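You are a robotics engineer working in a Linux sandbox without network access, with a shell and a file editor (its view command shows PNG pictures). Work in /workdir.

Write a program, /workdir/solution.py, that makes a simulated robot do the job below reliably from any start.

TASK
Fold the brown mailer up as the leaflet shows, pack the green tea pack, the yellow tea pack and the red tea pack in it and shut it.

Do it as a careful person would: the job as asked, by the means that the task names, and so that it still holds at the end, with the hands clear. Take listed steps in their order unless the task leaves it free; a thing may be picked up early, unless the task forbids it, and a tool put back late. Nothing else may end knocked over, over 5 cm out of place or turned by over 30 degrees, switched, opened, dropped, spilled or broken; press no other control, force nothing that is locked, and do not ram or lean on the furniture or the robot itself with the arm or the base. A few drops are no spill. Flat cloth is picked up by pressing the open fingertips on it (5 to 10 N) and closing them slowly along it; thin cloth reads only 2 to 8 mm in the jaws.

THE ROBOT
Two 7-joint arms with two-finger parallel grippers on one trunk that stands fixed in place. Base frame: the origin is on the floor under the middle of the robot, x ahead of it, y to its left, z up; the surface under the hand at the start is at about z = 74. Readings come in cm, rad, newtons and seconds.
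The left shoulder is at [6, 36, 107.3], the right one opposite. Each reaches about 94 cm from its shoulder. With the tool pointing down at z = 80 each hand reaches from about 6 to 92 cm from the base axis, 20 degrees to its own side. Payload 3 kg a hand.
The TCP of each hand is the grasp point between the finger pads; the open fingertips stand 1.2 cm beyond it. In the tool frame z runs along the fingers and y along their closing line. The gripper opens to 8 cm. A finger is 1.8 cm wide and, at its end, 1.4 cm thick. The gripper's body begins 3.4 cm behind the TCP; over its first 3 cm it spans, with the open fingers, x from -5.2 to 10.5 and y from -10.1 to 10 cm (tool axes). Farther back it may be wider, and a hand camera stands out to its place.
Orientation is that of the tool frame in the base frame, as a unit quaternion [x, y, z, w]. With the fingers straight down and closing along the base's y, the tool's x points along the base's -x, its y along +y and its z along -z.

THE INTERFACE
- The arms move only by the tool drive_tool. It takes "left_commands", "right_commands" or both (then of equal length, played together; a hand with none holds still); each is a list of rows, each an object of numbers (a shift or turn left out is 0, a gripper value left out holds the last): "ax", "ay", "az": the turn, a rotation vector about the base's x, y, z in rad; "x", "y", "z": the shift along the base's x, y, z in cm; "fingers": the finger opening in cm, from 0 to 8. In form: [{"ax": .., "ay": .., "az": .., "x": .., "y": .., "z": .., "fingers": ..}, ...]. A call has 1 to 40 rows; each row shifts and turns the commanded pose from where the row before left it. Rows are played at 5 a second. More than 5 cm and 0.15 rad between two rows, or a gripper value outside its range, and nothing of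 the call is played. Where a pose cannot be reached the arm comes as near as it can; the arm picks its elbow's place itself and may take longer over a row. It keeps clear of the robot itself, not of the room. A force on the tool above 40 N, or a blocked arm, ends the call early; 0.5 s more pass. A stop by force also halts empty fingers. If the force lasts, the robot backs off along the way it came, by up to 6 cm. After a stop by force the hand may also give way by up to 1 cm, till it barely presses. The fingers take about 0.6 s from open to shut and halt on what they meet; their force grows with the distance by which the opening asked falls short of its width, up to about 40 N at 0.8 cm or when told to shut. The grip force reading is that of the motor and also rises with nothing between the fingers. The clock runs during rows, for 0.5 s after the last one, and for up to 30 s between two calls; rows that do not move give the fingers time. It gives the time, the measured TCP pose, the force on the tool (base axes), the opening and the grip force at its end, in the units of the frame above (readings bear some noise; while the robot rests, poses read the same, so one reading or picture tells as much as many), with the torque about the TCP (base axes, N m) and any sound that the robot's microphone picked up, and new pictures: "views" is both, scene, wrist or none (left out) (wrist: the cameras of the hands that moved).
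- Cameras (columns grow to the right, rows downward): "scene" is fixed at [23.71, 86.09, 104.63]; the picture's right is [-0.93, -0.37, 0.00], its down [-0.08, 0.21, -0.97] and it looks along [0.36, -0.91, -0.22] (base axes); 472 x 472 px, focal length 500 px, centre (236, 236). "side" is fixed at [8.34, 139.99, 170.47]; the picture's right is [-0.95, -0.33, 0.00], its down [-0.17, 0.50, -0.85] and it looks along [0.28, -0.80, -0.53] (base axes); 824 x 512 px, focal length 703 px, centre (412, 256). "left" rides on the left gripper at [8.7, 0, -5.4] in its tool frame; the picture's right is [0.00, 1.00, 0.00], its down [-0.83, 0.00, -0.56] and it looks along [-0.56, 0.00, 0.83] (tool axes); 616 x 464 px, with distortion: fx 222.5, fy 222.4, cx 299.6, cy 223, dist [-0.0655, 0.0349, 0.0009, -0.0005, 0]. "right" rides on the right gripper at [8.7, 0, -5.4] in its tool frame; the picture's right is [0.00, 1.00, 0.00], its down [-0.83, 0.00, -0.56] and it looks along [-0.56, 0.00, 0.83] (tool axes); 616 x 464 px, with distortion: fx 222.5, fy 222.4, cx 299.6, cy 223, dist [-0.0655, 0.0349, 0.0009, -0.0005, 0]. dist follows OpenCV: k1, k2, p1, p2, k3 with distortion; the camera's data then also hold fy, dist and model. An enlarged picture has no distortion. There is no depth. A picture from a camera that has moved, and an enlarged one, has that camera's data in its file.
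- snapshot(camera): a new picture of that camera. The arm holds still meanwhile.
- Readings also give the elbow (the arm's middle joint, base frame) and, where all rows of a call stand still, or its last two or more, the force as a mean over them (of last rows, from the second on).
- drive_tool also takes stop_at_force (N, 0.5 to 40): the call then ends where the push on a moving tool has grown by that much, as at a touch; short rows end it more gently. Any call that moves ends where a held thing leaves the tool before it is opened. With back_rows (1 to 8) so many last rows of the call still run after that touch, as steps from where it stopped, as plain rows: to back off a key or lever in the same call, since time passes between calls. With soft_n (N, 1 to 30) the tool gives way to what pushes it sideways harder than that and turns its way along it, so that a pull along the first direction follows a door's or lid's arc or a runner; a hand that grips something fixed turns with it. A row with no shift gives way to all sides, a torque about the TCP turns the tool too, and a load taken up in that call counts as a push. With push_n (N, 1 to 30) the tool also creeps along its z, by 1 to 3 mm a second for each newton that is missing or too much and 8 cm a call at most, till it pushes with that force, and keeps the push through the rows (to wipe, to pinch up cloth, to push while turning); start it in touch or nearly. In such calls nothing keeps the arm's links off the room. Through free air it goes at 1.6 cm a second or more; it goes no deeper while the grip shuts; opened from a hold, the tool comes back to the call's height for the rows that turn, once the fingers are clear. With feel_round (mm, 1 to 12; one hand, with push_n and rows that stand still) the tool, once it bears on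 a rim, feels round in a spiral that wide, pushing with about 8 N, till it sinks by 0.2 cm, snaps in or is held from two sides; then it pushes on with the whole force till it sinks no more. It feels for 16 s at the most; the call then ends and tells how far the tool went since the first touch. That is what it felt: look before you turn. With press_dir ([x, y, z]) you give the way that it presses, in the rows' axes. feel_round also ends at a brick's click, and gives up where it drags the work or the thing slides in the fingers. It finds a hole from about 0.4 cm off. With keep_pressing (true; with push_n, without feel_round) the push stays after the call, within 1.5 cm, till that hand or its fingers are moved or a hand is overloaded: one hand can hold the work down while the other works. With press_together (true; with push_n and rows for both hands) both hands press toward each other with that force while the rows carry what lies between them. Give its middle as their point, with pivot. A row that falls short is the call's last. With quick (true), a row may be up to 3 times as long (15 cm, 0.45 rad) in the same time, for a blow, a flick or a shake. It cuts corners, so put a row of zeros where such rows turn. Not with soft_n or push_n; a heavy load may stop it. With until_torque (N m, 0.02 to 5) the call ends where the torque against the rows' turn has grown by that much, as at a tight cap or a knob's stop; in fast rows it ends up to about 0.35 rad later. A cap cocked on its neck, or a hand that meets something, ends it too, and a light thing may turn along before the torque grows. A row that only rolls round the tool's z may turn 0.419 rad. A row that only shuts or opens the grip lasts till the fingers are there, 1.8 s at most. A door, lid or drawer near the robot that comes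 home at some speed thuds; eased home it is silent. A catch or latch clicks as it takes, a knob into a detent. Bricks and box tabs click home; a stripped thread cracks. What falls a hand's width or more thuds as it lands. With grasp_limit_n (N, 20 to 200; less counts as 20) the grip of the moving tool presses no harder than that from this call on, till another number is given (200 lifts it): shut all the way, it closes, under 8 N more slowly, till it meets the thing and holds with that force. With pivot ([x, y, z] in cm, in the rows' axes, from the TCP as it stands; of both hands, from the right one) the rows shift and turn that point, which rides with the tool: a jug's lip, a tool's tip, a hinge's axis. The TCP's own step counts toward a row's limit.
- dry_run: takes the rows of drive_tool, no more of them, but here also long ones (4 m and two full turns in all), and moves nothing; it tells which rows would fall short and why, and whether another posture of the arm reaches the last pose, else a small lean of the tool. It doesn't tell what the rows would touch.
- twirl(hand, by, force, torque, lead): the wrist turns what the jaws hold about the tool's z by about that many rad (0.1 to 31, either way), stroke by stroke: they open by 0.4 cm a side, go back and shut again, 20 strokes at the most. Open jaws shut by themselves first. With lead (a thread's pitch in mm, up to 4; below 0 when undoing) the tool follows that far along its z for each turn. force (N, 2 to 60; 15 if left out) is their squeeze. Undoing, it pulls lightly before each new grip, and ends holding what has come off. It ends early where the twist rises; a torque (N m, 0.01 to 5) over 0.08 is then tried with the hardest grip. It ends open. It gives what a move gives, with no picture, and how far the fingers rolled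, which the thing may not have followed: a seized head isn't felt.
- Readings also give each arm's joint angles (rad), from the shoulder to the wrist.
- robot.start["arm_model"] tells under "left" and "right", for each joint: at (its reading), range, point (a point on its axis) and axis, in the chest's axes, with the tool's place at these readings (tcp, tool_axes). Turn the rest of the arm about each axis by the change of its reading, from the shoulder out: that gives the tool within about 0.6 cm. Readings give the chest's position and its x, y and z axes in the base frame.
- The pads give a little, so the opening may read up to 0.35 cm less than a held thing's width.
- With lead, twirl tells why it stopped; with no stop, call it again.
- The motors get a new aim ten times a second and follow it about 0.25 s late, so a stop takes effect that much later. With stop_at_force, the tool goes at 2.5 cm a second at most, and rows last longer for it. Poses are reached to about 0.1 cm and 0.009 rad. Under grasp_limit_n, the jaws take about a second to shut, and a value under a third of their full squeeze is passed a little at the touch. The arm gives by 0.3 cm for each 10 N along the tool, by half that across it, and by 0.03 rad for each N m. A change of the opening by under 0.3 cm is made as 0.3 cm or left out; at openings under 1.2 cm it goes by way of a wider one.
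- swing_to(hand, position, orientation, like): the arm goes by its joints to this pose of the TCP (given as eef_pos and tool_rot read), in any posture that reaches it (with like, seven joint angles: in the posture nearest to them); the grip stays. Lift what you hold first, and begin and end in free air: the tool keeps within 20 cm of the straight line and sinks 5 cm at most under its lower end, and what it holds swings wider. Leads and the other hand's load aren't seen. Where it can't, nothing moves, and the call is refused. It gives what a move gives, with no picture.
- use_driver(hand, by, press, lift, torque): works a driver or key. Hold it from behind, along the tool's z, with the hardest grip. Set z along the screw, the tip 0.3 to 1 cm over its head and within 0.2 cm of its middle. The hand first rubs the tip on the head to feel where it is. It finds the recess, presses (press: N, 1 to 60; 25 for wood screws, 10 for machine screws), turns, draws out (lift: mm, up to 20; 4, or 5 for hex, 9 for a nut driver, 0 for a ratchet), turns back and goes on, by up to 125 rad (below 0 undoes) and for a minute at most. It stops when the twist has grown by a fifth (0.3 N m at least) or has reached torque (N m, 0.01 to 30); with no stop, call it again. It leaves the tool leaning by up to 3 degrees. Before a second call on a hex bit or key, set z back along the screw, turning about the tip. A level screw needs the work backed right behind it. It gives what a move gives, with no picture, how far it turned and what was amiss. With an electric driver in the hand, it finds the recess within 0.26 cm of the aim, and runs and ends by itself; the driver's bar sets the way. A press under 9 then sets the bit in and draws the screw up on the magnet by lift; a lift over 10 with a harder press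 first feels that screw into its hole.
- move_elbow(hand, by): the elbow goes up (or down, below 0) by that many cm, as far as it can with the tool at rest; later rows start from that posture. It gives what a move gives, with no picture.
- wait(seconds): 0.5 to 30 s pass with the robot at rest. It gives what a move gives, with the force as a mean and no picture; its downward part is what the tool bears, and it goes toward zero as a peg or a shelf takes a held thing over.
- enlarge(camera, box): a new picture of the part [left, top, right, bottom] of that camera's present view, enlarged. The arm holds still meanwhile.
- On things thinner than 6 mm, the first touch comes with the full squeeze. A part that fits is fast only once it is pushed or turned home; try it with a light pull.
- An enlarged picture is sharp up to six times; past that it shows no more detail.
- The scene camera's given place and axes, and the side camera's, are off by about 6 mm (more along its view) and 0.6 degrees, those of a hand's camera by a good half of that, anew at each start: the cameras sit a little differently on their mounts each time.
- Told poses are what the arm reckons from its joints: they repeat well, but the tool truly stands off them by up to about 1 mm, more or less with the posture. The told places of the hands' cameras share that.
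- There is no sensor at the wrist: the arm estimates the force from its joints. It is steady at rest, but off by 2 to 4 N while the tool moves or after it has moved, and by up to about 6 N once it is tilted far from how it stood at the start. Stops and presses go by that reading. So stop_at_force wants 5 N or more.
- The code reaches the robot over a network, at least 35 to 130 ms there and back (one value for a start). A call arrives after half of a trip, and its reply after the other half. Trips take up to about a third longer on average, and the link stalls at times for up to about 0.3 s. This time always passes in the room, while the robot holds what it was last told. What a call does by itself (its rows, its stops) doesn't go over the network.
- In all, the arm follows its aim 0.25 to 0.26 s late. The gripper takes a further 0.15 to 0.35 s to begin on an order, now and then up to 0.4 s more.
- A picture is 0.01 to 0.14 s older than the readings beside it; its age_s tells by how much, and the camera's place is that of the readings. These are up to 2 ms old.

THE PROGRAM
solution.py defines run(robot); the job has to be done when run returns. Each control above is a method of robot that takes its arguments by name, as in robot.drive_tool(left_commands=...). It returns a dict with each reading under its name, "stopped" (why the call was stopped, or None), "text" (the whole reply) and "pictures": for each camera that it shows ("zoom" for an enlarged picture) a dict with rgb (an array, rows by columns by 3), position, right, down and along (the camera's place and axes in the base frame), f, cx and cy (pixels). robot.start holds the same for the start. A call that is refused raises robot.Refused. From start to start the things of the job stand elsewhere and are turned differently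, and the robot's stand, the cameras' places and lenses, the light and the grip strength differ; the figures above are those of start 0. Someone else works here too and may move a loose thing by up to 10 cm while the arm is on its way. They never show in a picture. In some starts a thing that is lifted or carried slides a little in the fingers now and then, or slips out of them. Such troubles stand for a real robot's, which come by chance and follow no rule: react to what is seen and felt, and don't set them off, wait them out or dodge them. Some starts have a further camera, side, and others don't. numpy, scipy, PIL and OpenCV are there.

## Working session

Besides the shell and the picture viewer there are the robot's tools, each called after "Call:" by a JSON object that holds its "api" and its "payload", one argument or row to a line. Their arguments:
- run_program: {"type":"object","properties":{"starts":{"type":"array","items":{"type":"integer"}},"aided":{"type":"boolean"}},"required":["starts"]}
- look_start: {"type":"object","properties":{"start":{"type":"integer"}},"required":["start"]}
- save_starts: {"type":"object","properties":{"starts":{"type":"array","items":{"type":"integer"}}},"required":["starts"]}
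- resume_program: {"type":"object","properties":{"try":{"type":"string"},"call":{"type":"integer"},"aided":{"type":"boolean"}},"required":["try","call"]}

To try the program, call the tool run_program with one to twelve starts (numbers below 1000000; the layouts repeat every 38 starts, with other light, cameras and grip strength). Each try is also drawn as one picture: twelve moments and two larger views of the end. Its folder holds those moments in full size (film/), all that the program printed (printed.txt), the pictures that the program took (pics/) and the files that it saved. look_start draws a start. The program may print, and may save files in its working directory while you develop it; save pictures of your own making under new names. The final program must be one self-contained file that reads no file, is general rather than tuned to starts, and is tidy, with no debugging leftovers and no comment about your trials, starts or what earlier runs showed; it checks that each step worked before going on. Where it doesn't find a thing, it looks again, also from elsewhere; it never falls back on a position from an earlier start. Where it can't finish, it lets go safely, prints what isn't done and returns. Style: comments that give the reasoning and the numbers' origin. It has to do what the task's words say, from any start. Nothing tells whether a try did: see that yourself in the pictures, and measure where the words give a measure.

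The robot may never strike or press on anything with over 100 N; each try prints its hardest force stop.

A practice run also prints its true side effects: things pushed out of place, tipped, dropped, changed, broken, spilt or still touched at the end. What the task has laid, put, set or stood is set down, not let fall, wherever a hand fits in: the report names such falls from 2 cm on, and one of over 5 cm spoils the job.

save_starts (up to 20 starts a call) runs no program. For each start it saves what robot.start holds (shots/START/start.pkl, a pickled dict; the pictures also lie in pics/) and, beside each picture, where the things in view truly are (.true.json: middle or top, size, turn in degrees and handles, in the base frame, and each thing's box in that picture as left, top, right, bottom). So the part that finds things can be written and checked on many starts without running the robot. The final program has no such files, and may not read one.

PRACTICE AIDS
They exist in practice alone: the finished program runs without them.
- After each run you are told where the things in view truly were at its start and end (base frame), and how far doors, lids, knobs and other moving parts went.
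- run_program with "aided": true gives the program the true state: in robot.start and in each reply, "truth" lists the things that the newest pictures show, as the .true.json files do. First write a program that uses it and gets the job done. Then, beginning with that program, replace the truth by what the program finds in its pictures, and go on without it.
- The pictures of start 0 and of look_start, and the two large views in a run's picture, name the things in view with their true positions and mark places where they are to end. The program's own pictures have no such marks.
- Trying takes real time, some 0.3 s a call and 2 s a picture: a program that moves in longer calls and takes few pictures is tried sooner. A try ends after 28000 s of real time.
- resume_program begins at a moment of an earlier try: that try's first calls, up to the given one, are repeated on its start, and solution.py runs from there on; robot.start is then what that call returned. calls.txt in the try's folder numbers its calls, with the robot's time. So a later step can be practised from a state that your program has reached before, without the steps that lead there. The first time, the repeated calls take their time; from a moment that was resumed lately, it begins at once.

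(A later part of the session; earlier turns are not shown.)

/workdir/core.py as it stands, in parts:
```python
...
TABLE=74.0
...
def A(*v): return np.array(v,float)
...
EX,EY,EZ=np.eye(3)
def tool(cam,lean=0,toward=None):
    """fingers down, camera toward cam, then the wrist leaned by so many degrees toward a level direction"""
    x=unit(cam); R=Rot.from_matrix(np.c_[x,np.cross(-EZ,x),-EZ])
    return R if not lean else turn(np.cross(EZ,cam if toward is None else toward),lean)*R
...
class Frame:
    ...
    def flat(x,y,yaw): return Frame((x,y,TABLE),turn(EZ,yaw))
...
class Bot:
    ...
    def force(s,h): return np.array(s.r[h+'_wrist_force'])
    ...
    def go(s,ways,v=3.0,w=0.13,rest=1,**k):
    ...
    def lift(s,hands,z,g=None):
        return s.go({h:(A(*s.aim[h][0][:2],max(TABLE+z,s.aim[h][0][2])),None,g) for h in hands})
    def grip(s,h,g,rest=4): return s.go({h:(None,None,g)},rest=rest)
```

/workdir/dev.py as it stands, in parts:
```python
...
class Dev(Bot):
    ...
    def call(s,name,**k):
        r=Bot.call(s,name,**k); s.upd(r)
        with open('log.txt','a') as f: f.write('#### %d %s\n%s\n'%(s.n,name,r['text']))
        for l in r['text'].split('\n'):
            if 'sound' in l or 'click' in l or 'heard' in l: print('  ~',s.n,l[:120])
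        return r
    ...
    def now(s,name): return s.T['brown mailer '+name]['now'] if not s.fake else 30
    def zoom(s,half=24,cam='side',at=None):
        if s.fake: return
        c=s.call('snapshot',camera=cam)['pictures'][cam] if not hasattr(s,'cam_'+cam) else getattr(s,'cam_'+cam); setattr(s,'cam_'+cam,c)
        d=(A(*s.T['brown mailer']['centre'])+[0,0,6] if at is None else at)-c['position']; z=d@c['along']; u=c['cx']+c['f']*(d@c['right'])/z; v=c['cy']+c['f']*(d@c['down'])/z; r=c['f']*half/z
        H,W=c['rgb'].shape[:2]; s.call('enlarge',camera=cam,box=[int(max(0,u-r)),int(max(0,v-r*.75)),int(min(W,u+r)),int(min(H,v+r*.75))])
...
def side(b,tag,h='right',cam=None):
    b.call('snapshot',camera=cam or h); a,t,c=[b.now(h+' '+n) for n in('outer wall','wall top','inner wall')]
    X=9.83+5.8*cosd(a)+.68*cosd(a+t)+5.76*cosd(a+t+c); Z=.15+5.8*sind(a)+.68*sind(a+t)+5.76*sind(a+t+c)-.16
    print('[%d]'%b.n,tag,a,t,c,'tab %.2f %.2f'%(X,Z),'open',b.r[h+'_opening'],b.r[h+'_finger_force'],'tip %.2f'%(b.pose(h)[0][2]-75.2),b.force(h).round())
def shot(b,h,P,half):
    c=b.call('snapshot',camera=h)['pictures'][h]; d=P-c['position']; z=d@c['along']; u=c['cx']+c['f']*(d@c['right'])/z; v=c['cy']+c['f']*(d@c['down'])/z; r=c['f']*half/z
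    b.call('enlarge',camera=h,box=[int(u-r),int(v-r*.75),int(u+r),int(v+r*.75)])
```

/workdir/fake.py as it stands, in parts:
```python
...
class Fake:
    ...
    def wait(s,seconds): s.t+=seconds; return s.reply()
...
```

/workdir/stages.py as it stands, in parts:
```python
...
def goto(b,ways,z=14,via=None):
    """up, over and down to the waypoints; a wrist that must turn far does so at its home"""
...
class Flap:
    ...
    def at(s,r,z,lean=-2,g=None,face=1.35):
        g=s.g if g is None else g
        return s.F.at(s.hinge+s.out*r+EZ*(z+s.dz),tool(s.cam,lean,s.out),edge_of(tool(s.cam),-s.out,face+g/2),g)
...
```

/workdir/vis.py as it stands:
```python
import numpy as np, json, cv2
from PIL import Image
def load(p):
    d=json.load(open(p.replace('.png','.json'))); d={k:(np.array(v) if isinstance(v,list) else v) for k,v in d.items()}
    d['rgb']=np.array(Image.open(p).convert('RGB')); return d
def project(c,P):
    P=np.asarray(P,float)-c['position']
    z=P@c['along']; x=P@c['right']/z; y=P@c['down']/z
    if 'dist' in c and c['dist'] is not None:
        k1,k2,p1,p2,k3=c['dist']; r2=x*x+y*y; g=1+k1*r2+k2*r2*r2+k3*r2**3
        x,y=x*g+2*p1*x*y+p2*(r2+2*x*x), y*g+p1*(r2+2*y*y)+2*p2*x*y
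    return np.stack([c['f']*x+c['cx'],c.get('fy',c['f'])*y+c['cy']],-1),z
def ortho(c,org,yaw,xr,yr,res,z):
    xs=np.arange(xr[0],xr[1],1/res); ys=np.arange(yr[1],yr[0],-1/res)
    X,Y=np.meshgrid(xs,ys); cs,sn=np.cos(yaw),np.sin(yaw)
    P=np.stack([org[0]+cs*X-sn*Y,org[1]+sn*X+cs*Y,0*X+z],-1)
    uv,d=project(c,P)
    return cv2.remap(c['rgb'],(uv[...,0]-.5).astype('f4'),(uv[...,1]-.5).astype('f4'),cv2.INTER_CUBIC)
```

Call:
{"api": "resume_program", "payload": {
  "try": "runs/037_start26",
  "call": 140,
  "aided": true
}}

```text
start 26: the program ran to its end; ended at 244 s after 19 calls; force stops 0; side effects: parcel front is still touched; parcel left back ear is still touched; picture: runs/048_start26/film.png
truly, at the start (base frame, cm): brown mailer middle [59.0, -10.0, 74.1], turned -91.0 degrees; green tea pack middle [79.3, 19.6, 75.5], turned -99.0 degrees; brown mailer inside top [59.4, -10.0, 74.3], turned -91.0 degrees; yellow tea pack middle [70.9, -37.1, 75.5], turned 90.0 degrees; red tea pack middle [87.6, -27.3, 75.5], turned 176.0 degrees; brown mailer left inner wall middle [59.3, 9.1, 74.1], turned to 0.0 degrees (shut 90.0, open 0.0); brown mailer left wall top middle [59.2, 5.9, 74.1], turned to 0.0 degrees (shut 90.0, open 0.0); brown mailer left front ear middle [50.5, 2.2, 74.1], turned to -0.0 degrees (shut 90.0, open 0.0); brown mailer left outer wall middle [59.2, 2.7, 74.1], turned to -0.0 degrees (shut 90.0, open 0.0); brown mailer left back ear middle [67.8, 2.0, 74.1], turned to 0.0 degrees (shut 90.0, open 0.0); brown mailer front wall middle [50.3, -9.9, 74.1], turned to -0.0 degrees (shut 90.0, open 0.0); brown mailer right front ear middle [50.2, -22.0, 74.1], turned to -0.0 degrees (shut 90.0, open 0.0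); brown mailer right inner wall middle [58.8, -29.2, 74.1], turned to 0.0 degrees (shut 90.0, open 0.0); brown mailer right wall top middle [58.8, -26.0, 74.1], turned to 0.0 degrees (shut 90.0, open 0.0); brown mailer back wall middle [67.8, -10.1, 74.1], turned to -0.0 degrees (shut 90.0, open 0.0); brown mailer left lid wing middle [76.7, 0.6, 74.1], turned to 0.0 degrees (shut 90.0, open 0.0)
truly, at the end (base frame, cm): brown mailer middle [56.6, 0.2, 74.2], turned -104.0 degrees; green tea pack middle [79.3, 19.6, 75.5], turned -99.0 degrees; brown mailer inside top [57.0, 0.1, 74.4], turned -104.0 degrees; yellow tea pack middle [70.9, -37.1, 75.5], turned 90.0 degrees; red tea pack middle [87.6, -27.3, 75.5], turned 176.0 degrees; brown mailer left front ear middle [55.9, 10.2, 77.0], turned to 90.2 degrees (shut 90.0, open 0.0); brown mailer right inner wall middle [54.1, -10.1, 80.4], turned to 67.9 degrees (shut 90.0, open 0.0); brown mailer right wall top middle [53.4, -12.8, 79.2], turned to 41.9 degrees (shut 90.0, open 0.0); brown mailer right lid wing middle [60.0, -11.8, 85.8], turned to 0.3 degrees (shut 90.0, open 0.0); brown mailer right front ear middle [51.2, -8.2, 77.0], turned to 89.2 degrees (shut 90.0, open 0.0); brown mailer right outer wall middle [53.8, -11.1, 76.5], turned to 51.7 degrees (shut 90.0, open 0.0); brown mailer left outer wall middle [59.7, 12.6, 74.3], turned to 0.3 degrees (shut 90.0, open 0.0); brown mailer front wall middle [51.0, 1.6, 77.2], turned to 92.1 degrees (shut 90.0, open 0.0); brown mailer left back ear middle [62.2, 8.6, 77.0], turned to 90.8 degrees (shut 90.0, open 0.0); brown mailer left wall top middle [60.5, 15.7, 74.3], turned to 0.0 degrees (shut 90.0, open 0.0); brown mailer lid middle [62.6, -1.3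, 85.7], turned to 0.1 degrees (shut 90.0, open 0.0)
truly, parts that move: brown mailer left inner wall turns from 90 (shut) to 0 (open) degrees: 0 at the start, 0 to 0 on the way, -0 at the end; brown mailer left wall top turns from 90 (shut) to 0 (open) degrees: 0 at the start, 0 to 0 on the way, 0 at the end; brown mailer left front ear turns from 90 (shut) to 0 (open) degrees: -0 at the start, -0 to 90.2 on the way, 90.2 at the end; brown mailer left outer wall turns from 90 (shut) to 0 (open) degrees: -0 at the start, -0 to 0.3 on the way, 0.3 at the end; brown mailer left back ear turns from 90 (shut) to 0 (open) degrees: 0 at the start, 0 to 91.4 on the way, 90.8 at the end; brown mailer front wall turns from 90 (shut) to 0 (open) degrees: -0 at the start, -0 to 92.1 on the way, 92.1 at the end; brown mailer right front ear turns from 90 (shut) to 0 (open) degrees: -0 at the start, -0 to 89.8 on the way, 89.2 at the end; brown mailer right inner wall turns from 90 (shut) to 0 (open) degrees: 0 at the start, 0 to 117 on the way, 67.9 at the end
[3] 3 88.5 59.2 101.6 tab 7.37 0.76 open 3.02 1.5 tip 2.57 [-0.  2.  1.]
       91.5 90.1 [-2. -1.  1.] [-1.  0.  4.]
[5] dx 0.90 89.9 61.2 113.5 tab 8.70 0.38 open 2.99 1.1 tip 2.56 [-1.  3. -0.]
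       91.5 90.0 [-3. -1. -0.] [-1.  0.  4.]
[7] dx 1.15 90.2 62.4 116.4 tab 9.11 0.34 open 2.99 1.0 tip 2.53 [ 1.  3. -1.]
       91.5 90.0 [-3.  0. -1.] [-1. -0.  5.]
[9] dx 1.35 90.3 62.7 117.0 tab 9.19 0.34 open 3.04 2.3 tip 2.52 [ 1.  5. -1.]
       91.5 90.0 [-5. -0. -1.] [ 0. -0.  5.]
[11] z 2.0 90.2 64.6 115.2 tab 9.19 0.32 open 3.04 2.3 tip 2.12 [1. 4. 4.]
       91.5 90.0 [-4. -0.  4.] [1. 1. 4.]
[13] z 1.5 90.1 67.6 112.4 tab 9.20 0.29 open 3.02 1.5 tip 1.80 [-2.  3. 10.]
       91.5 89.9 [-2. -2. 10.] [1. 1. 3.]
[15] z 1.1 90.0 69.1 110.6 tab 9.16 0.27 open 2.99 1.1 tip 1.73 [-4.  1. 17.]
       91.5 89.9 [ 0. -5. 17.] [1. 2. 0.]
[17] back 89.9 69.1 99.1 tab 8.02 0.40 open 2.99 0.0 tip 1.77 [-0. -4.  7.]
       91.5 89.9 [4. 0. 7.] [-3.  2.  3.]
[19] off 51.7 41.9 67.9 tab 7.92 7.05 open 2.96 0.1 tip 8.74 [1. 0. 0.]
       92.1 89.9 [-1.  1.  0.] [-2.  2.  4.]
```

```bash
cd /workdir && cat > e.py <<'EOF'
def run(robot):
    b=Dev(robot); F=Frame.flat(56.6,0.2,-104); s=1; h='right'; hh='left'
    p,R=b.aim[h]; ph,Rh=b.aim[hh]
    def jaws(g,z,dx=0): return (A(p[0],p[1],TABLE+z+1.2)+F.R.apply(EX)*dx,R,g)
    def walls(tag): side(b,tag); print('      ',b.now('front wall'),b.now('back wall'),F.R.inv().apply(b.force(h)).round(),F.R.inv().apply(b.force(hh)).round())
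    b.go({h:jaws(None,2.6)},v=0.3); b.grip(h,3)
    b.go({h:jaws(None,2.6,1.7)},v=0.1,rest=2); walls('dx')
    for z in (1.5,1.0,0.6,0.3):
        b.go({h:jaws(None,z,1.7+(1.5-z)*0.3)},v=0.1,rest=2); walls('z %.1f'%z)
    b.wait(5); walls('wait')
    b.go({h:jaws(None,0.5,2.6)},v=0.1,rest=2); walls('out')
    b.go({h:jaws(None,1.6,0)},v=0.3,rest=2); walls('back')
EOF
./mk
```

```text
(no output)
```

Call:
{"api": "resume_program", "payload": {
  "try": "runs/037_start26",
  "call": 140,
  "aided": true
}}

```text
start 26: the program ran to its end; ended at 254 s after 18 calls; force stops 0; side effects: parcel front is still touched; parcel left back ear is still touched; parcel right roll is still touched; picture: runs/049_start26/film.png
truly, at the start (base frame, cm): brown mailer middle [59.0, -10.0, 74.1], turned -91.0 degrees; green tea pack middle [79.3, 19.6, 75.5], turned -99.0 degrees; brown mailer inside top [59.4, -10.0, 74.3], turned -91.0 degrees; yellow tea pack middle [70.9, -37.1, 75.5], turned 90.0 degrees; red tea pack middle [87.6, -27.3, 75.5], turned 176.0 degrees; brown mailer left inner wall middle [59.3, 9.1, 74.1], turned to 0.0 degrees (shut 90.0, open 0.0); brown mailer left wall top middle [59.2, 5.9, 74.1], turned to 0.0 degrees (shut 90.0, open 0.0); brown mailer left front ear middle [50.5, 2.2, 74.1], turned to -0.0 degrees (shut 90.0, open 0.0); brown mailer left outer wall middle [59.2, 2.7, 74.1], turned to -0.0 degrees (shut 90.0, open 0.0); brown mailer left back ear middle [67.8, 2.0, 74.1], turned to 0.0 degrees (shut 90.0, open 0.0); brown mailer front wall middle [50.3, -9.9, 74.1], turned to -0.0 degrees (shut 90.0, open 0.0); brown mailer right front ear middle [50.2, -22.0, 74.1], turned to -0.0 degrees (shut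 90.0, open 0.0); brown mailer right inner wall middle [58.8, -29.2, 74.1], turned to 0.0 degrees (shut 90.0, open 0.0); brown mailer right wall top middle [58.8, -26.0, 74.1], turned to 0.0 degrees (shut 90.0, open 0.0); brown mailer back wall middle [67.8, -10.1, 74.1], turned to -0.0 degrees (shut 90.0, open 0.0); brown mailer left lid wing middle [76.7, 0.6, 74.1], turned to 0.0 degrees (shut 90.0, open 0.0)
truly, at the end (base frame, cm): brown mailer middle [56.7, 0.3, 74.2], turned -104.0 degrees; green tea pack middle [79.3, 19.6, 75.5], turned -99.0 degrees; yellow tea pack middle [70.9, -37.1, 75.5], turned 90.0 degrees; red tea pack middle [87.6, -27.3, 75.5], turned 176.0 degrees; brown mailer right outer wall middle [54.3, -9.2, 77.1], turned to 89.9 degrees (shut 90.0, open 0.0); brown mailer right inner wall middle [54.4, -8.5, 77.4], turned to 109.2 degrees (shut 90.0, open 0.0); brown mailer right front ear middle [51.2, -8.1, 76.9], turned to 89.6 degrees (shut 90.0, open 0.0); brown mailer left front ear middle [55.9, 10.3, 76.9], turned to 90.2 degrees (shut 90.0, open 0.0); brown mailer right wall top middle [54.4, -8.9, 80.1], turned to 69.6 degrees (shut 90.0, open 0.0); brown mailer left outer wall middle [59.8, 12.7, 74.2], turned to 0.3 degrees (shut 90.0, open 0.0); brown mailer front wall middle [51.0, 1.8, 77.1], turned to 91.5 degrees (shut 90.0, open 0.0); brown mailer left back ear middle [62.2, 8.7, 76.9], turned to 90.4 degrees (shut 90.0, open 0.0); brown mailer left wall top middle [60.6, 15.8, 74.2], turned to 0.0 degrees (shut 90.0, open 0.0); brown mailer right lid wing middle [59.8, -11.7, 85.8], turned to 0.3 degrees (shut 90.0, open 0.0); brown mailer back wall middle [62.4, -1.1, 77.1], turned to 89.9 degrees (shut 90.0, open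 0.0); brown mailer left inner wall middle [61.4, 18.9, 74.3], turned to -0.0 degrees (shut 90.0, open 0.0)
truly, parts that move: brown mailer left inner wall turns from 90 (shut) to 0 (open) degrees: 0 at the start, 0 to 0 on the way, -0 at the end; brown mailer left wall top turns from 90 (shut) to 0 (open) degrees: 0 at the start, 0 to 0 on the way, 0 at the end; brown mailer left front ear turns from 90 (shut) to 0 (open) degrees: -0 at the start, -0 to 90.2 on the way, 90.2 at the end; brown mailer left outer wall turns from 90 (shut) to 0 (open) degrees: -0 at the start, -0 to 0.3 on the way, 0.3 at the end; brown mailer left back ear turns from 90 (shut) to 0 (open) degrees: 0 at the start, 0 to 91.4 on the way, 90.4 at the end; brown mailer front wall turns from 90 (shut) to 0 (open) degrees: -0 at the start, -0 to 91.5 on the way, 91.5 at the end; brown mailer right front ear turns from 90 (shut) to 0 (open) degrees: -0 at the start, -0 to 89.8 on the way, 89.6 at the end; brown mailer right inner wall turns from 90 (shut) to 0 (open) degrees: 0 at the start, 0 to 117.3 on the way, 109.2 at the end
[4] dx 90.3 62.3 117.3 tab 9.19 0.34 open 3.07 3.8 tip 2.58 [ 1.  9. -2.]
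       91.5 90.0 [-9. -1. -2.] [4. 1. 4.]
[6] z 1.5 90.2 64.0 115.7 tab 9.19 0.33 open 3.04 2.8 tip 1.86 [-0.  6.  6.]
       91.5 90.0 [-6. -2.  6.] [4. 1. 2.]
[8] z 1.0 90.0 68.7 111.3 tab 9.20 0.28 open 3.02 1.3 tip 1.75 [-3.  7. 16.]
       91.5 90.0 [-6. -4. 16.] [ 5.  2. -0.]
[10] z 0.6 89.9 70.0 109.8 tab 9.17 0.26 open 3.02 1.4 tip 1.66 [-5.  7. 23.]
       91.5 90.0 [-6. -7. 23.] [ 6.  2. -2.]
[12] z 0.3 89.9 70.8 108.9 tab 9.16 0.25 open 3.04 2.3 tip 1.64 [-5.  9. 26.]
       91.5 90.0 [-8. -7. 26.] [ 6.  2. -2.]
[14] wait 89.9 71.1 108.6 tab 9.16 0.25 open 3.04 2.4 tip 1.64 [-5.  9. 28.]
       91.5 90.0 [-7. -7. 28.] [ 6.  2. -2.]
[16] out 89.9 71.0 109.1 tab 9.20 0.25 open 3.09 3.8 tip 1.68 [ 2. 20. 22.]
       91.5 89.9 [-20.  -3.  22.] [9. 1. 0.]
[18] back 89.9 69.6 109.2 tab 9.07 0.27 open 2.96 0.1 tip 1.76 [-1. -5.  5.]
       91.5 89.9 [ 5. -0.  5.] [-3.  1.  2.]
```

```bash
cd /workdir && cat > e.py <<'EOF'
def run(robot):
    b=Dev(robot); F=Frame.flat(56.6,0.2,-104); s=1; h='right'; hh='left'
    p,R=b.aim[h]; ph,Rh=b.aim[hh]
    def jaws(g,z,dx=0): return (A(p[0],p[1],TABLE+z+1.2)+F.R.apply(EX)*dx,R,g)
    def walls(tag): side(b,tag); print('      ',b.now('front wall'),b.now('back wall'),F.R.inv().apply(b.force(h)).round(),F.R.inv().apply(b.force(hh)).round())
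    b.go({h:jaws(None,2.6)},v=0.3); b.grip(h,3)
    b.go({h:jaws(None,2.6,1.5)},v=0.1,rest=2)
    b.go({h:jaws(None,0.6,1.7)},v=0.1,rest=2); walls('z .6')
    for dx in (1.2,0.7,0.2):
        b.go({h:jaws(None,0.5,dx)},v=0.1,rest=2); walls('dx %.1f'%dx)
    b.go({h:jaws(None,0.2,0.0)},v=0.1,rest=2); walls('hard')
    b.go({h:jaws(None,2.5,0.5)},v=0.3,rest=2); walls('back'); b.lift([h],10); walls('off')
EOF
./mk
```

```text
(no output)
```

Call:
{"api": "resume_program", "payload": {
  "try": "runs/037_start26",
  "call": 140,
  "aided": true
}}

```text
start 26: the program ran to its end; ended at 251 s after 17 calls; force stops 1, the hardest at 40 N; side effects: parcel front is still touched; picture: runs/050_start26/film.png
truly, at the start (base frame, cm): brown mailer middle [59.0, -10.0, 74.1], turned -91.0 degrees; green tea pack middle [79.3, 19.6, 75.5], turned -99.0 degrees; brown mailer inside top [59.4, -10.0, 74.3], turned -91.0 degrees; yellow tea pack middle [70.9, -37.1, 75.5], turned 90.0 degrees; red tea pack middle [87.6, -27.3, 75.5], turned 176.0 degrees; brown mailer left inner wall middle [59.3, 9.1, 74.1], turned to 0.0 degrees (shut 90.0, open 0.0); brown mailer left wall top middle [59.2, 5.9, 74.1], turned to 0.0 degrees (shut 90.0, open 0.0); brown mailer left front ear middle [50.5, 2.2, 74.1], turned to -0.0 degrees (shut 90.0, open 0.0); brown mailer left outer wall middle [59.2, 2.7, 74.1], turned to -0.0 degrees (shut 90.0, open 0.0); brown mailer left back ear middle [67.8, 2.0, 74.1], turned to 0.0 degrees (shut 90.0, open 0.0); brown mailer front wall middle [50.3, -9.9, 74.1], turned to -0.0 degrees (shut 90.0, open 0.0); brown mailer right front ear middle [50.2, -22.0, 74.1], turned to -0.0 degrees (shut 90.0, open 0.0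); brown mailer right inner wall middle [58.8, -29.2, 74.1], turned to 0.0 degrees (shut 90.0, open 0.0); brown mailer right wall top middle [58.8, -26.0, 74.1], turned to 0.0 degrees (shut 90.0, open 0.0); brown mailer back wall middle [67.8, -10.1, 74.1], turned to -0.0 degrees (shut 90.0, open 0.0); brown mailer left lid wing middle [76.7, 0.6, 74.1], turned to 0.0 degrees (shut 90.0, open 0.0)
truly, at the end (base frame, cm): brown mailer middle [56.8, 0.2, 74.2], turned -104.0 degrees; green tea pack middle [79.3, 19.6, 75.5], turned -99.0 degrees; brown mailer inside top [57.2, 0.1, 74.3], turned -104.0 degrees; yellow tea pack middle [70.9, -37.1, 75.5], turned 90.0 degrees; red tea pack middle [87.6, -27.3, 75.5], turned 176.0 degrees; brown mailer left front ear middle [56.0, 10.2, 76.9], turned to 90.2 degrees (shut 90.0, open 0.0); brown mailer right wall top middle [54.5, -9.0, 80.0], turned to 90.8 degrees (shut 90.0, open 0.0); brown mailer right outer wall middle [54.4, -9.3, 77.1], turned to 89.5 degrees (shut 90.0, open 0.0); brown mailer right inner wall middle [54.6, -8.6, 77.1], turned to 88.5 degrees (shut 90.0, open 0.0); brown mailer right lid wing middle [60.0, -11.7, 85.8], turned to 0.3 degrees (shut 90.0, open 0.0); brown mailer right front ear middle [51.3, -8.2, 76.9], turned to 89.5 degrees (shut 90.0, open 0.0); brown mailer left outer wall middle [59.9, 12.6, 74.2], turned to 0.3 degrees (shut 90.0, open 0.0); brown mailer front wall middle [51.1, 1.7, 77.1], turned to 91.3 degrees (shut 90.0, open 0.0); brown mailer left back ear middle [62.3, 8.6, 76.9], turned to 90.4 degrees (shut 90.0, open 0.0); brown mailer left wall top middle [60.7, 15.7, 74.2], turned to 0.0 degrees (shut 90.0, open 0.0); brown mailer lid middle [62.6, -1.2, 85.7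], turned to 0.1 degrees (shut 90.0, open 0.0)
truly, parts that move: brown mailer left inner wall turns from 90 (shut) to 0 (open) degrees: 0 at the start, 0 to 0 on the way, -0 at the end; brown mailer left wall top turns from 90 (shut) to 0 (open) degrees: 0 at the start, 0 to 0 on the way, 0 at the end; brown mailer left front ear turns from 90 (shut) to 0 (open) degrees: -0 at the start, -0 to 90.2 on the way, 90.2 at the end; brown mailer left outer wall turns from 90 (shut) to 0 (open) degrees: -0 at the start, -0 to 0.3 on the way, 0.3 at the end; brown mailer left back ear turns from 90 (shut) to 0 (open) degrees: 0 at the start, 0 to 91.4 on the way, 90.4 at the end; brown mailer front wall turns from 90 (shut) to 0 (open) degrees: -0 at the start, -0 to 91.5 on the way, 91.3 at the end; brown mailer right front ear turns from 90 (shut) to 0 (open) degrees: -0 at the start, -0 to 91.1 on the way, 89.5 at the end; brown mailer right inner wall turns from 90 (shut) to 0 (open) degrees: 0 at the start, 0 to 117.3 on the way, 88.5 at the end
[5] z .6 89.9 70.4 109.2 tab 9.15 0.26 open 3.02 1.6 tip 1.66 [-8.  5. 26.]
       91.5 90.0 [-3. -9. 26.] [ 3.  4. -3.]
[7] dx 1.2 89.8 71.4 107.7 tab 9.10 0.25 open 3.02 1.4 tip 1.64 [-10.  -3.  30.]
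       91.5 90.0 [ 5. -9. 30.] [-0.  4. -3.]
  ~ 8 heard: click, click
  !! 8 stopped in row 5 (right hand): the force on the tool passed its limit at 40 N (the readings are from after the stop); the commanded pose is now the measured one
[9] dx 0.7 89.5 90.9 88.4 tab 9.08 0.03 open 2.96 0.0 tip 1.45 [-2. -3.  7.]
       91.3 89.8 [ 3. -1.  7.] [-4.  1.  0.]
[11] dx 0.2 90.6 90.9 88.4 tab 9.08 0.01 open 2.96 0.1 tip 1.47 [ -5. -14.  25.]
       91.3 89.7 [15. -1. 25.] [-7.  1. -1.]
[13] hard 90.6 90.9 88.4 tab 9.08 0.01 open 2.96 0.0 tip 1.44 [ -7. -18.  30.]
       91.3 89.7 [20. -2. 30.] [-8.  1. -1.]
[15] back 89.5 90.8 88.5 tab 9.08 0.03 open 2.96 0.1 tip 2.59 [-0. -0.  0.]
       91.3 89.6 [ 0. -0.  0.] [-3. -0.  1.]
[17] off 89.5 90.8 88.5 tab 9.08 0.03 open 2.96 0.1 tip 8.88 [-2.  1. -1.]
       91.3 89.6 [-0. -2. -1.] [-3. -1.  1.]
```

```bash
cd /workdir
cat > e.py <<'EOF'
def run(robot):
    b=Dev(robot); F=Frame.flat(59,-10,-91); h='right'
    goto(b,{h:F.at((6,15,18),tool(-EY,0),(8.7,0,-5.4),8)}); b.call('snapshot',camera=h); shot(b,h,F((8,23,0.3)),7); shot(b,h,F((10,16,0.3)),7)
EOF
./mk
```

```text
(no output)
```

Call:
{"api": "run_program", "payload": {
  "starts": [26],
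  "aided": true
}}

```text
start 26: the program ran to its end; ended at 5 s after 8 calls; force stops 0; side effects: none; picture: runs/051_start26/film.png
truly, at the start (base frame, cm): brown mailer middle [59.0, -10.0, 74.1], turned -91.0 degrees; green tea pack middle [79.3, 19.6, 75.5], turned -99.0 degrees; brown mailer inside top [59.4, -10.0, 74.3], turned -91.0 degrees; yellow tea pack middle [70.9, -37.1, 75.5], turned 90.0 degrees; red tea pack middle [87.6, -27.3, 75.5], turned 176.0 degrees; brown mailer left inner wall middle [59.3, 9.1, 74.1], turned to 0.0 degrees (shut 90.0, open 0.0); brown mailer left wall top middle [59.2, 5.9, 74.1], turned to 0.0 degrees (shut 90.0, open 0.0); brown mailer left front ear middle [50.5, 2.2, 74.1], turned to -0.0 degrees (shut 90.0, open 0.0); brown mailer left outer wall middle [59.2, 2.7, 74.1], turned to -0.0 degrees (shut 90.0, open 0.0); brown mailer left back ear middle [67.8, 2.0, 74.1], turned to 0.0 degrees (shut 90.0, open 0.0); brown mailer front wall middle [50.3, -9.9, 74.1], turned to -0.0 degrees (shut 90.0, open 0.0); brown mailer right front ear middle [50.2, -22.0, 74.1], turned to -0.0 degrees (shut 90.0, open 0.0); brown mailer right inner wall middle [58.8, -29.2, 74.1], turned to 0.0 degrees (shut 90.0, open 0.0); brown mailer right wall top middle [58.8, -26.0, 74.1], turned to 0.0 degrees (shut 90.0, open 0.0); brown mailer back wall middle [67.8, -10.1, 74.1], turned to -0.0 degrees (shut 90.0, open 0.0); brown mailer left lid wing middle [76.7, 0.6, 74.1], turned to 0.0 degrees (shut 90.0, open 0.0)
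truly, at the end (base frame, cm): brown mailer middle [59.0, -10.0, 74.1], turned -91.0 degrees; green tea pack middle [79.3, 19.6, 75.5], turned -99.0 degrees; brown mailer inside top [59.4, -10.0, 74.3], turned -91.0 degrees; yellow tea pack middle [70.9, -37.1, 75.5], turned 90.0 degrees; red tea pack middle [87.6, -27.3, 75.5], turned 176.0 degrees; brown mailer tuck flap middle [84.7, -10.4, 74.1], turned to -0.0 degrees (shut 90.0, open 0.0); brown mailer right lid wing middle [76.5, -21.1, 74.1], turned to 0.0 degrees (shut 90.0, open 0.0); brown mailer lid middle [76.5, -10.3, 74.1], turned to -0.0 degrees (shut 90.0, open 0.0); brown mailer back wall middle [67.8, -10.1, 74.1], turned to -0.0 degrees (shut 90.0, open 0.0); brown mailer right back ear middle [67.6, -22.2, 74.1], turned to 0.0 degrees (shut 90.0, open 0.0); brown mailer left lid wing middle [76.7, 0.6, 74.1], turned to 0.0 degrees (shut 90.0, open 0.0); brown mailer left inner wall middle [59.3, 9.1, 74.1], turned to 0.0 degrees (shut 90.0, open 0.0); leaflet middle [107.0, -7.7, 87.3], turned -89.0 degrees; brown mailer left wall top middle [59.2, 5.9, 74.1], turned to 0.0 degrees (shut 90.0, open 0.0); brown mailer left front ear middle [50.5, 2.2, 74.1], turned to -0.0 degrees (shut 90.0, open 0.0); brown mailer left outer wall middle [59.2, 2.7, 74.1], turned to -0.0 degrees (shut 90.0, open 0.0)
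truly, parts that move: brown mailer left inner wall turns from 90 (shut) to 0 (open) degrees: 0 at the start, 0 to 0 on the way, 0 at the end; brown mailer left wall top turns from 90 (shut) to 0 (open) degrees: 0 at the start, 0 to 0 on the way, 0 at the end; brown mailer left front ear turns from 90 (shut) to 0 (open) degrees: -0 at the start, -0 to -0 on the way, -0 at the end; brown mailer left outer wall turns from 90 (shut) to 0 (open) degrees: -0 at the start, -0 to -0 on the way, -0 at the end; brown mailer left back ear turns from 90 (shut) to 0 (open) degrees: 0 at the start, 0 to 0 on the way, 0 at the end; brown mailer front wall turns from 90 (shut) to 0 (open) degrees: -0 at the start, -0 to -0 on the way, -0 at the end; brown mailer right front ear turns from 90 (shut) to 0 (open) degrees: -0 at the start, -0 to -0 on the way, -0 at the end; brown mailer right inner wall turns from 90 (shut) to 0 (open) degrees: 0 at the start, 0 to 0 on the way, 0 at the end
```

```bash
cd /workdir && python - <<'EOF'
import glob,numpy as np,cv2
from vis import *
P=sorted(glob.glob(sorted(glob.glob('runs/*'))[-1]+'/pics/*zoom.png')); out=[]
for p,(xr,yr) in zip(P,(((2,15),(17,30)),((2,15),(9,22)))):
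    c=load(p); res=55
    o=ortho(c,(59,-10),np.radians(-91),xr,yr,res,74.3); o=np.clip(o*1.3,0,255).astype('u1').copy()
    for x in range(xr[0],xr[1]):
        u=int((x-xr[0])*res); cv2.line(o,(u,0),(u,10),(255,255,0)); cv2.putText(o,'%d'%x,(u-8,24),0,.45,(255,255,0))
    for y in range(yr[0],yr[1]):
        v=int((yr[1]-y)*res); cv2.line(o,(0,v),(10,v),(255,255,0)); cv2.putText(o,'%d'%y,(12,v+4),0,.45,(255,255,0))
    out.append(o[:715,:715])
Image.fromarray(np.hstack(out)).save('m1.png')
EOF
```

```text
(no output)
```

View /workdir/m1.png

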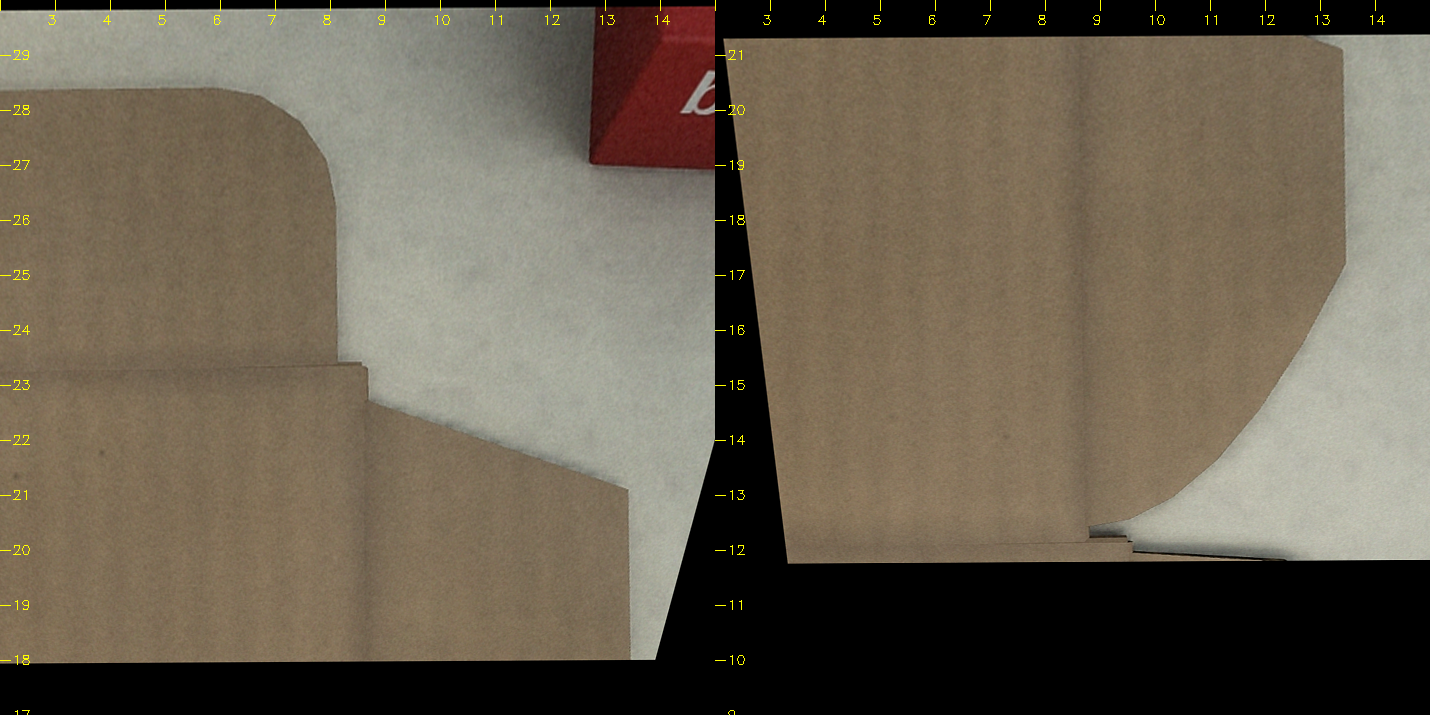

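```bash
cd /workdir; wc -l *.py; cat core.py
```

```text
  117 core.py
   42 dev.py
    3 e.py
   53 fake.py
    7 fl.py
   51 kin.py
   10 lg.py
   80 lib0.py
   20 links.py
    1 model.py
   15 mont.py
    6 pm.py
    9 scan.py
  253 solution.py
   90 stages.py
   10 summ.py
    7 t.py
   18 vis.py
  792 total
import numpy as np
from scipy.spatial.transform import Rotation as Rot
TABLE=74.0
HANDS=('left','right')
def A(*v): return np.array(v,float)
def unit(v): v=np.asarray(v,float); return v/np.linalg.norm(v)
def sind(a): return np.sin(np.radians(a))
def cosd(a): return np.cos(np.radians(a))
def turn(axis,deg): return Rot.from_rotvec(unit(axis)*np.radians(deg))
EX,EY,EZ=np.eye(3)
def tool(cam,lean=0,toward=None):
    """fingers down, camera toward cam, then the wrist leaned by so many degrees toward a level direction"""
    x=unit(cam); R=Rot.from_matrix(np.c_[x,np.cross(-EZ,x),-EZ])
    return R if not lean else turn(np.cross(EZ,cam if toward is None else toward),lean)*R
def steps(a,b,d): return np.linspace(a,b,1+max(1,int(np.ceil(abs(b-a)/d))))
TIP=(0,0,1.2)
class Frame:
    def __init__(s,p,R): s.p=np.asarray(p,float); s.R=R
    @staticmethod
    def flat(x,y,yaw): return Frame((x,y,TABLE),turn(EZ,yaw))
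    @property
    def yaw(s): v=s.R.apply(EX); return np.degrees(np.arctan2(v[1],v[0]))
    def __call__(s,q): return s.p+s.R.apply(q)
    def local(s,q): return s.R.inv().apply(np.asarray(q,float)-s.p)
    def at(s,point,R,off=TIP,g=None):
        R=s.R*R; return (s(point)-R.apply(off),R,g)
    def about(s,point,axis,deg):
        R=s.R*turn(axis,deg); return Frame(s(point)-R.apply(point),R)
class Trouble(Exception): pass
def rod(k,t):
    K=np.array([[0,-k[2],k[1]],[k[2],0,-k[0]],[-k[1],k[0],0]]); return np.eye(3)+np.sin(t)*K+(1-np.cos(t))*K@K
class Arm:
    def __init__(s,start,h):
        m=start['arm_model'][h]; c=np.array(start['chest position']); C=np.array(start['chest axes']).T
        s.q0=np.array(m['at']); s.lim=np.array(m['range']); s.pt=np.array(m['point'])@C.T+c; s.ax=np.array(m['axis'])@C.T
        s.ax/=np.linalg.norm(s.ax,axis=1)[:,None]
        s.tcp=C@m['tcp']+c; s.R0=C@np.array(m['tool_axes']).T
    def fk(s,q):
        R=np.eye(3); t=np.zeros(3); P=[]; Z=[]
        for i in range(7):
            p=R@s.pt[i]+t; z=R@s.ax[i]; P.append(p); Z.append(z)
            Q=rod(z,q[i]-s.q0[i]); R=Q@R; t=Q@(t-p)+p
        return R@s.tcp+t,R@s.R0,np.array(P),np.array(Z)
    def ik(s,p,R,q,it=50,ns=0.15):
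        R=R.as_matrix(); q=np.array(q,float); mid=s.lim.mean(1); half=(s.lim[:,1]-s.lim[:,0])/2
        for k in range(it):
            x,M,P,Z=s.fk(q)
            e=np.r_[(p-x)/30,Rot.from_matrix(R@M.T).as_rotvec()]
            J=np.r_[np.cross(Z,x-P).T/30,Z.T]
            Ji=J.T@np.linalg.inv(J@J.T+1e-4*np.eye(6))
            u=(q-mid)/half
            dq=Ji@e+(np.eye(7)-Ji@J)@(-ns*(u**5*2+0.15*u))*(k<it-3)
            q=np.clip(q+dq*min(1,0.35/max(1e-9,abs(dq).max())),*s.lim.T)
        x,M,P,Z=s.fk(q)
        err=max(np.linalg.norm(p-x),30*Rot.from_matrix(R@M.T).magnitude())
        return q,(np.minimum(q-s.lim[:,0],s.lim[:,1]-q).min() if err<0.3 else -err)
class Bot:
    def __init__(s,robot,start=None):
        s.robot=robot; s.r=robot.start; s.n=0
        s.arm={h:Arm(start or robot.start,h) for h in HANDS}
        s.aim={h:s.pose(h) for h in HANDS}
    def pose(s,h): return np.array(s.r[h+'_eef_pos'],float),Rot.from_quat(s.r[h+'_tool_rot'])
    def force(s,h): return np.array(s.r[h+'_wrist_force'])
    def joints(s,h): return np.array(s.r[h+'_joint angles'])
    def call(s,name,**k):
        s.n+=1; r=getattr(s.robot,name)(**k)
        if 'left_eef_pos' in r: s.r=r
        return r
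    def wait(s,t): s.call('wait',seconds=t)
    def rewind(s,h,p,R,start=None):
        """rotation vector from the present aim to R that keeps joint 7 in its range"""
        p0,R0=s.aim[h]; base=s.arm[h].pt[0]; side=1 if h=='left' else -1
        z0,z1=R0.apply(EZ),R.apply(EZ); ax=np.cross(z0,z1); n=np.linalg.norm(ax)
        swing=Rot.from_rotvec(ax/n*np.arctan2(n,z0@z1)) if n>1e-6 else Rot.identity()
        twist=((swing*R0).inv()*R).as_rotvec()[2]
        az=lambda q:np.arctan2(q[1]-base[1],q[0]-base[0])
        q7=s.joints(h)[6]-side*(twist+az(p)-az(p0 if start is None else start))
        k=np.round((q7-s.arm[h].lim[6].mean())/(2*np.pi))
        return swing,twist+side*2*np.pi*k
    def fly(s,h,p,R,g=None,start=None):
        """waypoints of a free move to (p,R) that turn the wrist the way its range allows"""
        p0,R0=s.aim[h]; swing,twist=s.rewind(h,p,R,start); n=1+int(abs(twist)/0.8)
        return [(p0+(p-p0)*t,Rot.from_rotvec(swing.as_rotvec()*t)*R0*Rot.from_rotvec([0,0,twist*t]),g) for t in np.arange(1,n+1)/n]
    def go(s,ways,v=3.0,w=0.13,rest=1,**k):
        W={h:(x if isinstance(x,list) else [x]) for h,x in ways.items()}
        rows={h:[] for h in W}; cur={h:s.aim[h] for h in W}
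        for i in range(max(len(x) for x in W.values())):
            n=1; seg={}
            for h in W:
                t=W[h][min(i,len(W[h])-1)]
                p=cur[h][0] if t[0] is None else np.asarray(t[0],float); R=cur[h][1] if t[1] is None else t[1]
                dp=p-cur[h][0]; dr=(R*cur[h][1].inv()).as_rotvec()
                n=max(n,int(np.ceil(np.linalg.norm(dp)/v-1e-6)),int(np.ceil(np.linalg.norm(dr)/w-1e-6)))
                seg[h]=(dp,dr,t[2] if len(t)>2 else None); cur[h]=(p,R)
            for h,(dp,dr,g) in seg.items():
                row=dict(zip(('x','y','z','ax','ay','az'),map(float,np.r_[dp,dr]/n)))
                if g is not None: row['fingers']=float(np.clip(g,0,8))
                rows[h]+=[dict(row) for _ in range(n)]
        for h in W: rows[h]+=[{'x':0.0}]*rest
        N=len(rows[h])
        for i in range(0,N,40):
            r=s.call('drive_tool',**{h+'_commands':rows[h][i:i+40] for h in W},**k)
            if r['stopped']:
                for h in HANDS: s.aim[h]=s.pose(h)
                return s.failed(r['stopped'])
            short=[h for h in W if h+' hand out of reach' in r['text']]
            if short:
                s.failed([l for l in r['text'].split('\n') if 'out of reach' in l])
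                if i+40>=N:
                    for h in short:
                        if np.linalg.norm(s.pose(h)[0]-cur[h][0])>0.5 or (s.pose(h)[1]*cur[h][1].inv()).magnitude()>0.03: cur[h]=s.pose(h)
        s.aim.update(cur)
        return True
    def failed(s,why): print('  !!',s.n,str(why)[:170]); return False
    def lift(s,hands,z,g=None):
        return s.go({h:(A(*s.aim[h][0][:2],max(TABLE+z,s.aim[h][0][2])),None,g) for h in hands})
    def grip(s,h,g,rest=4): return s.go({h:(None,None,g)},rest=rest)
```

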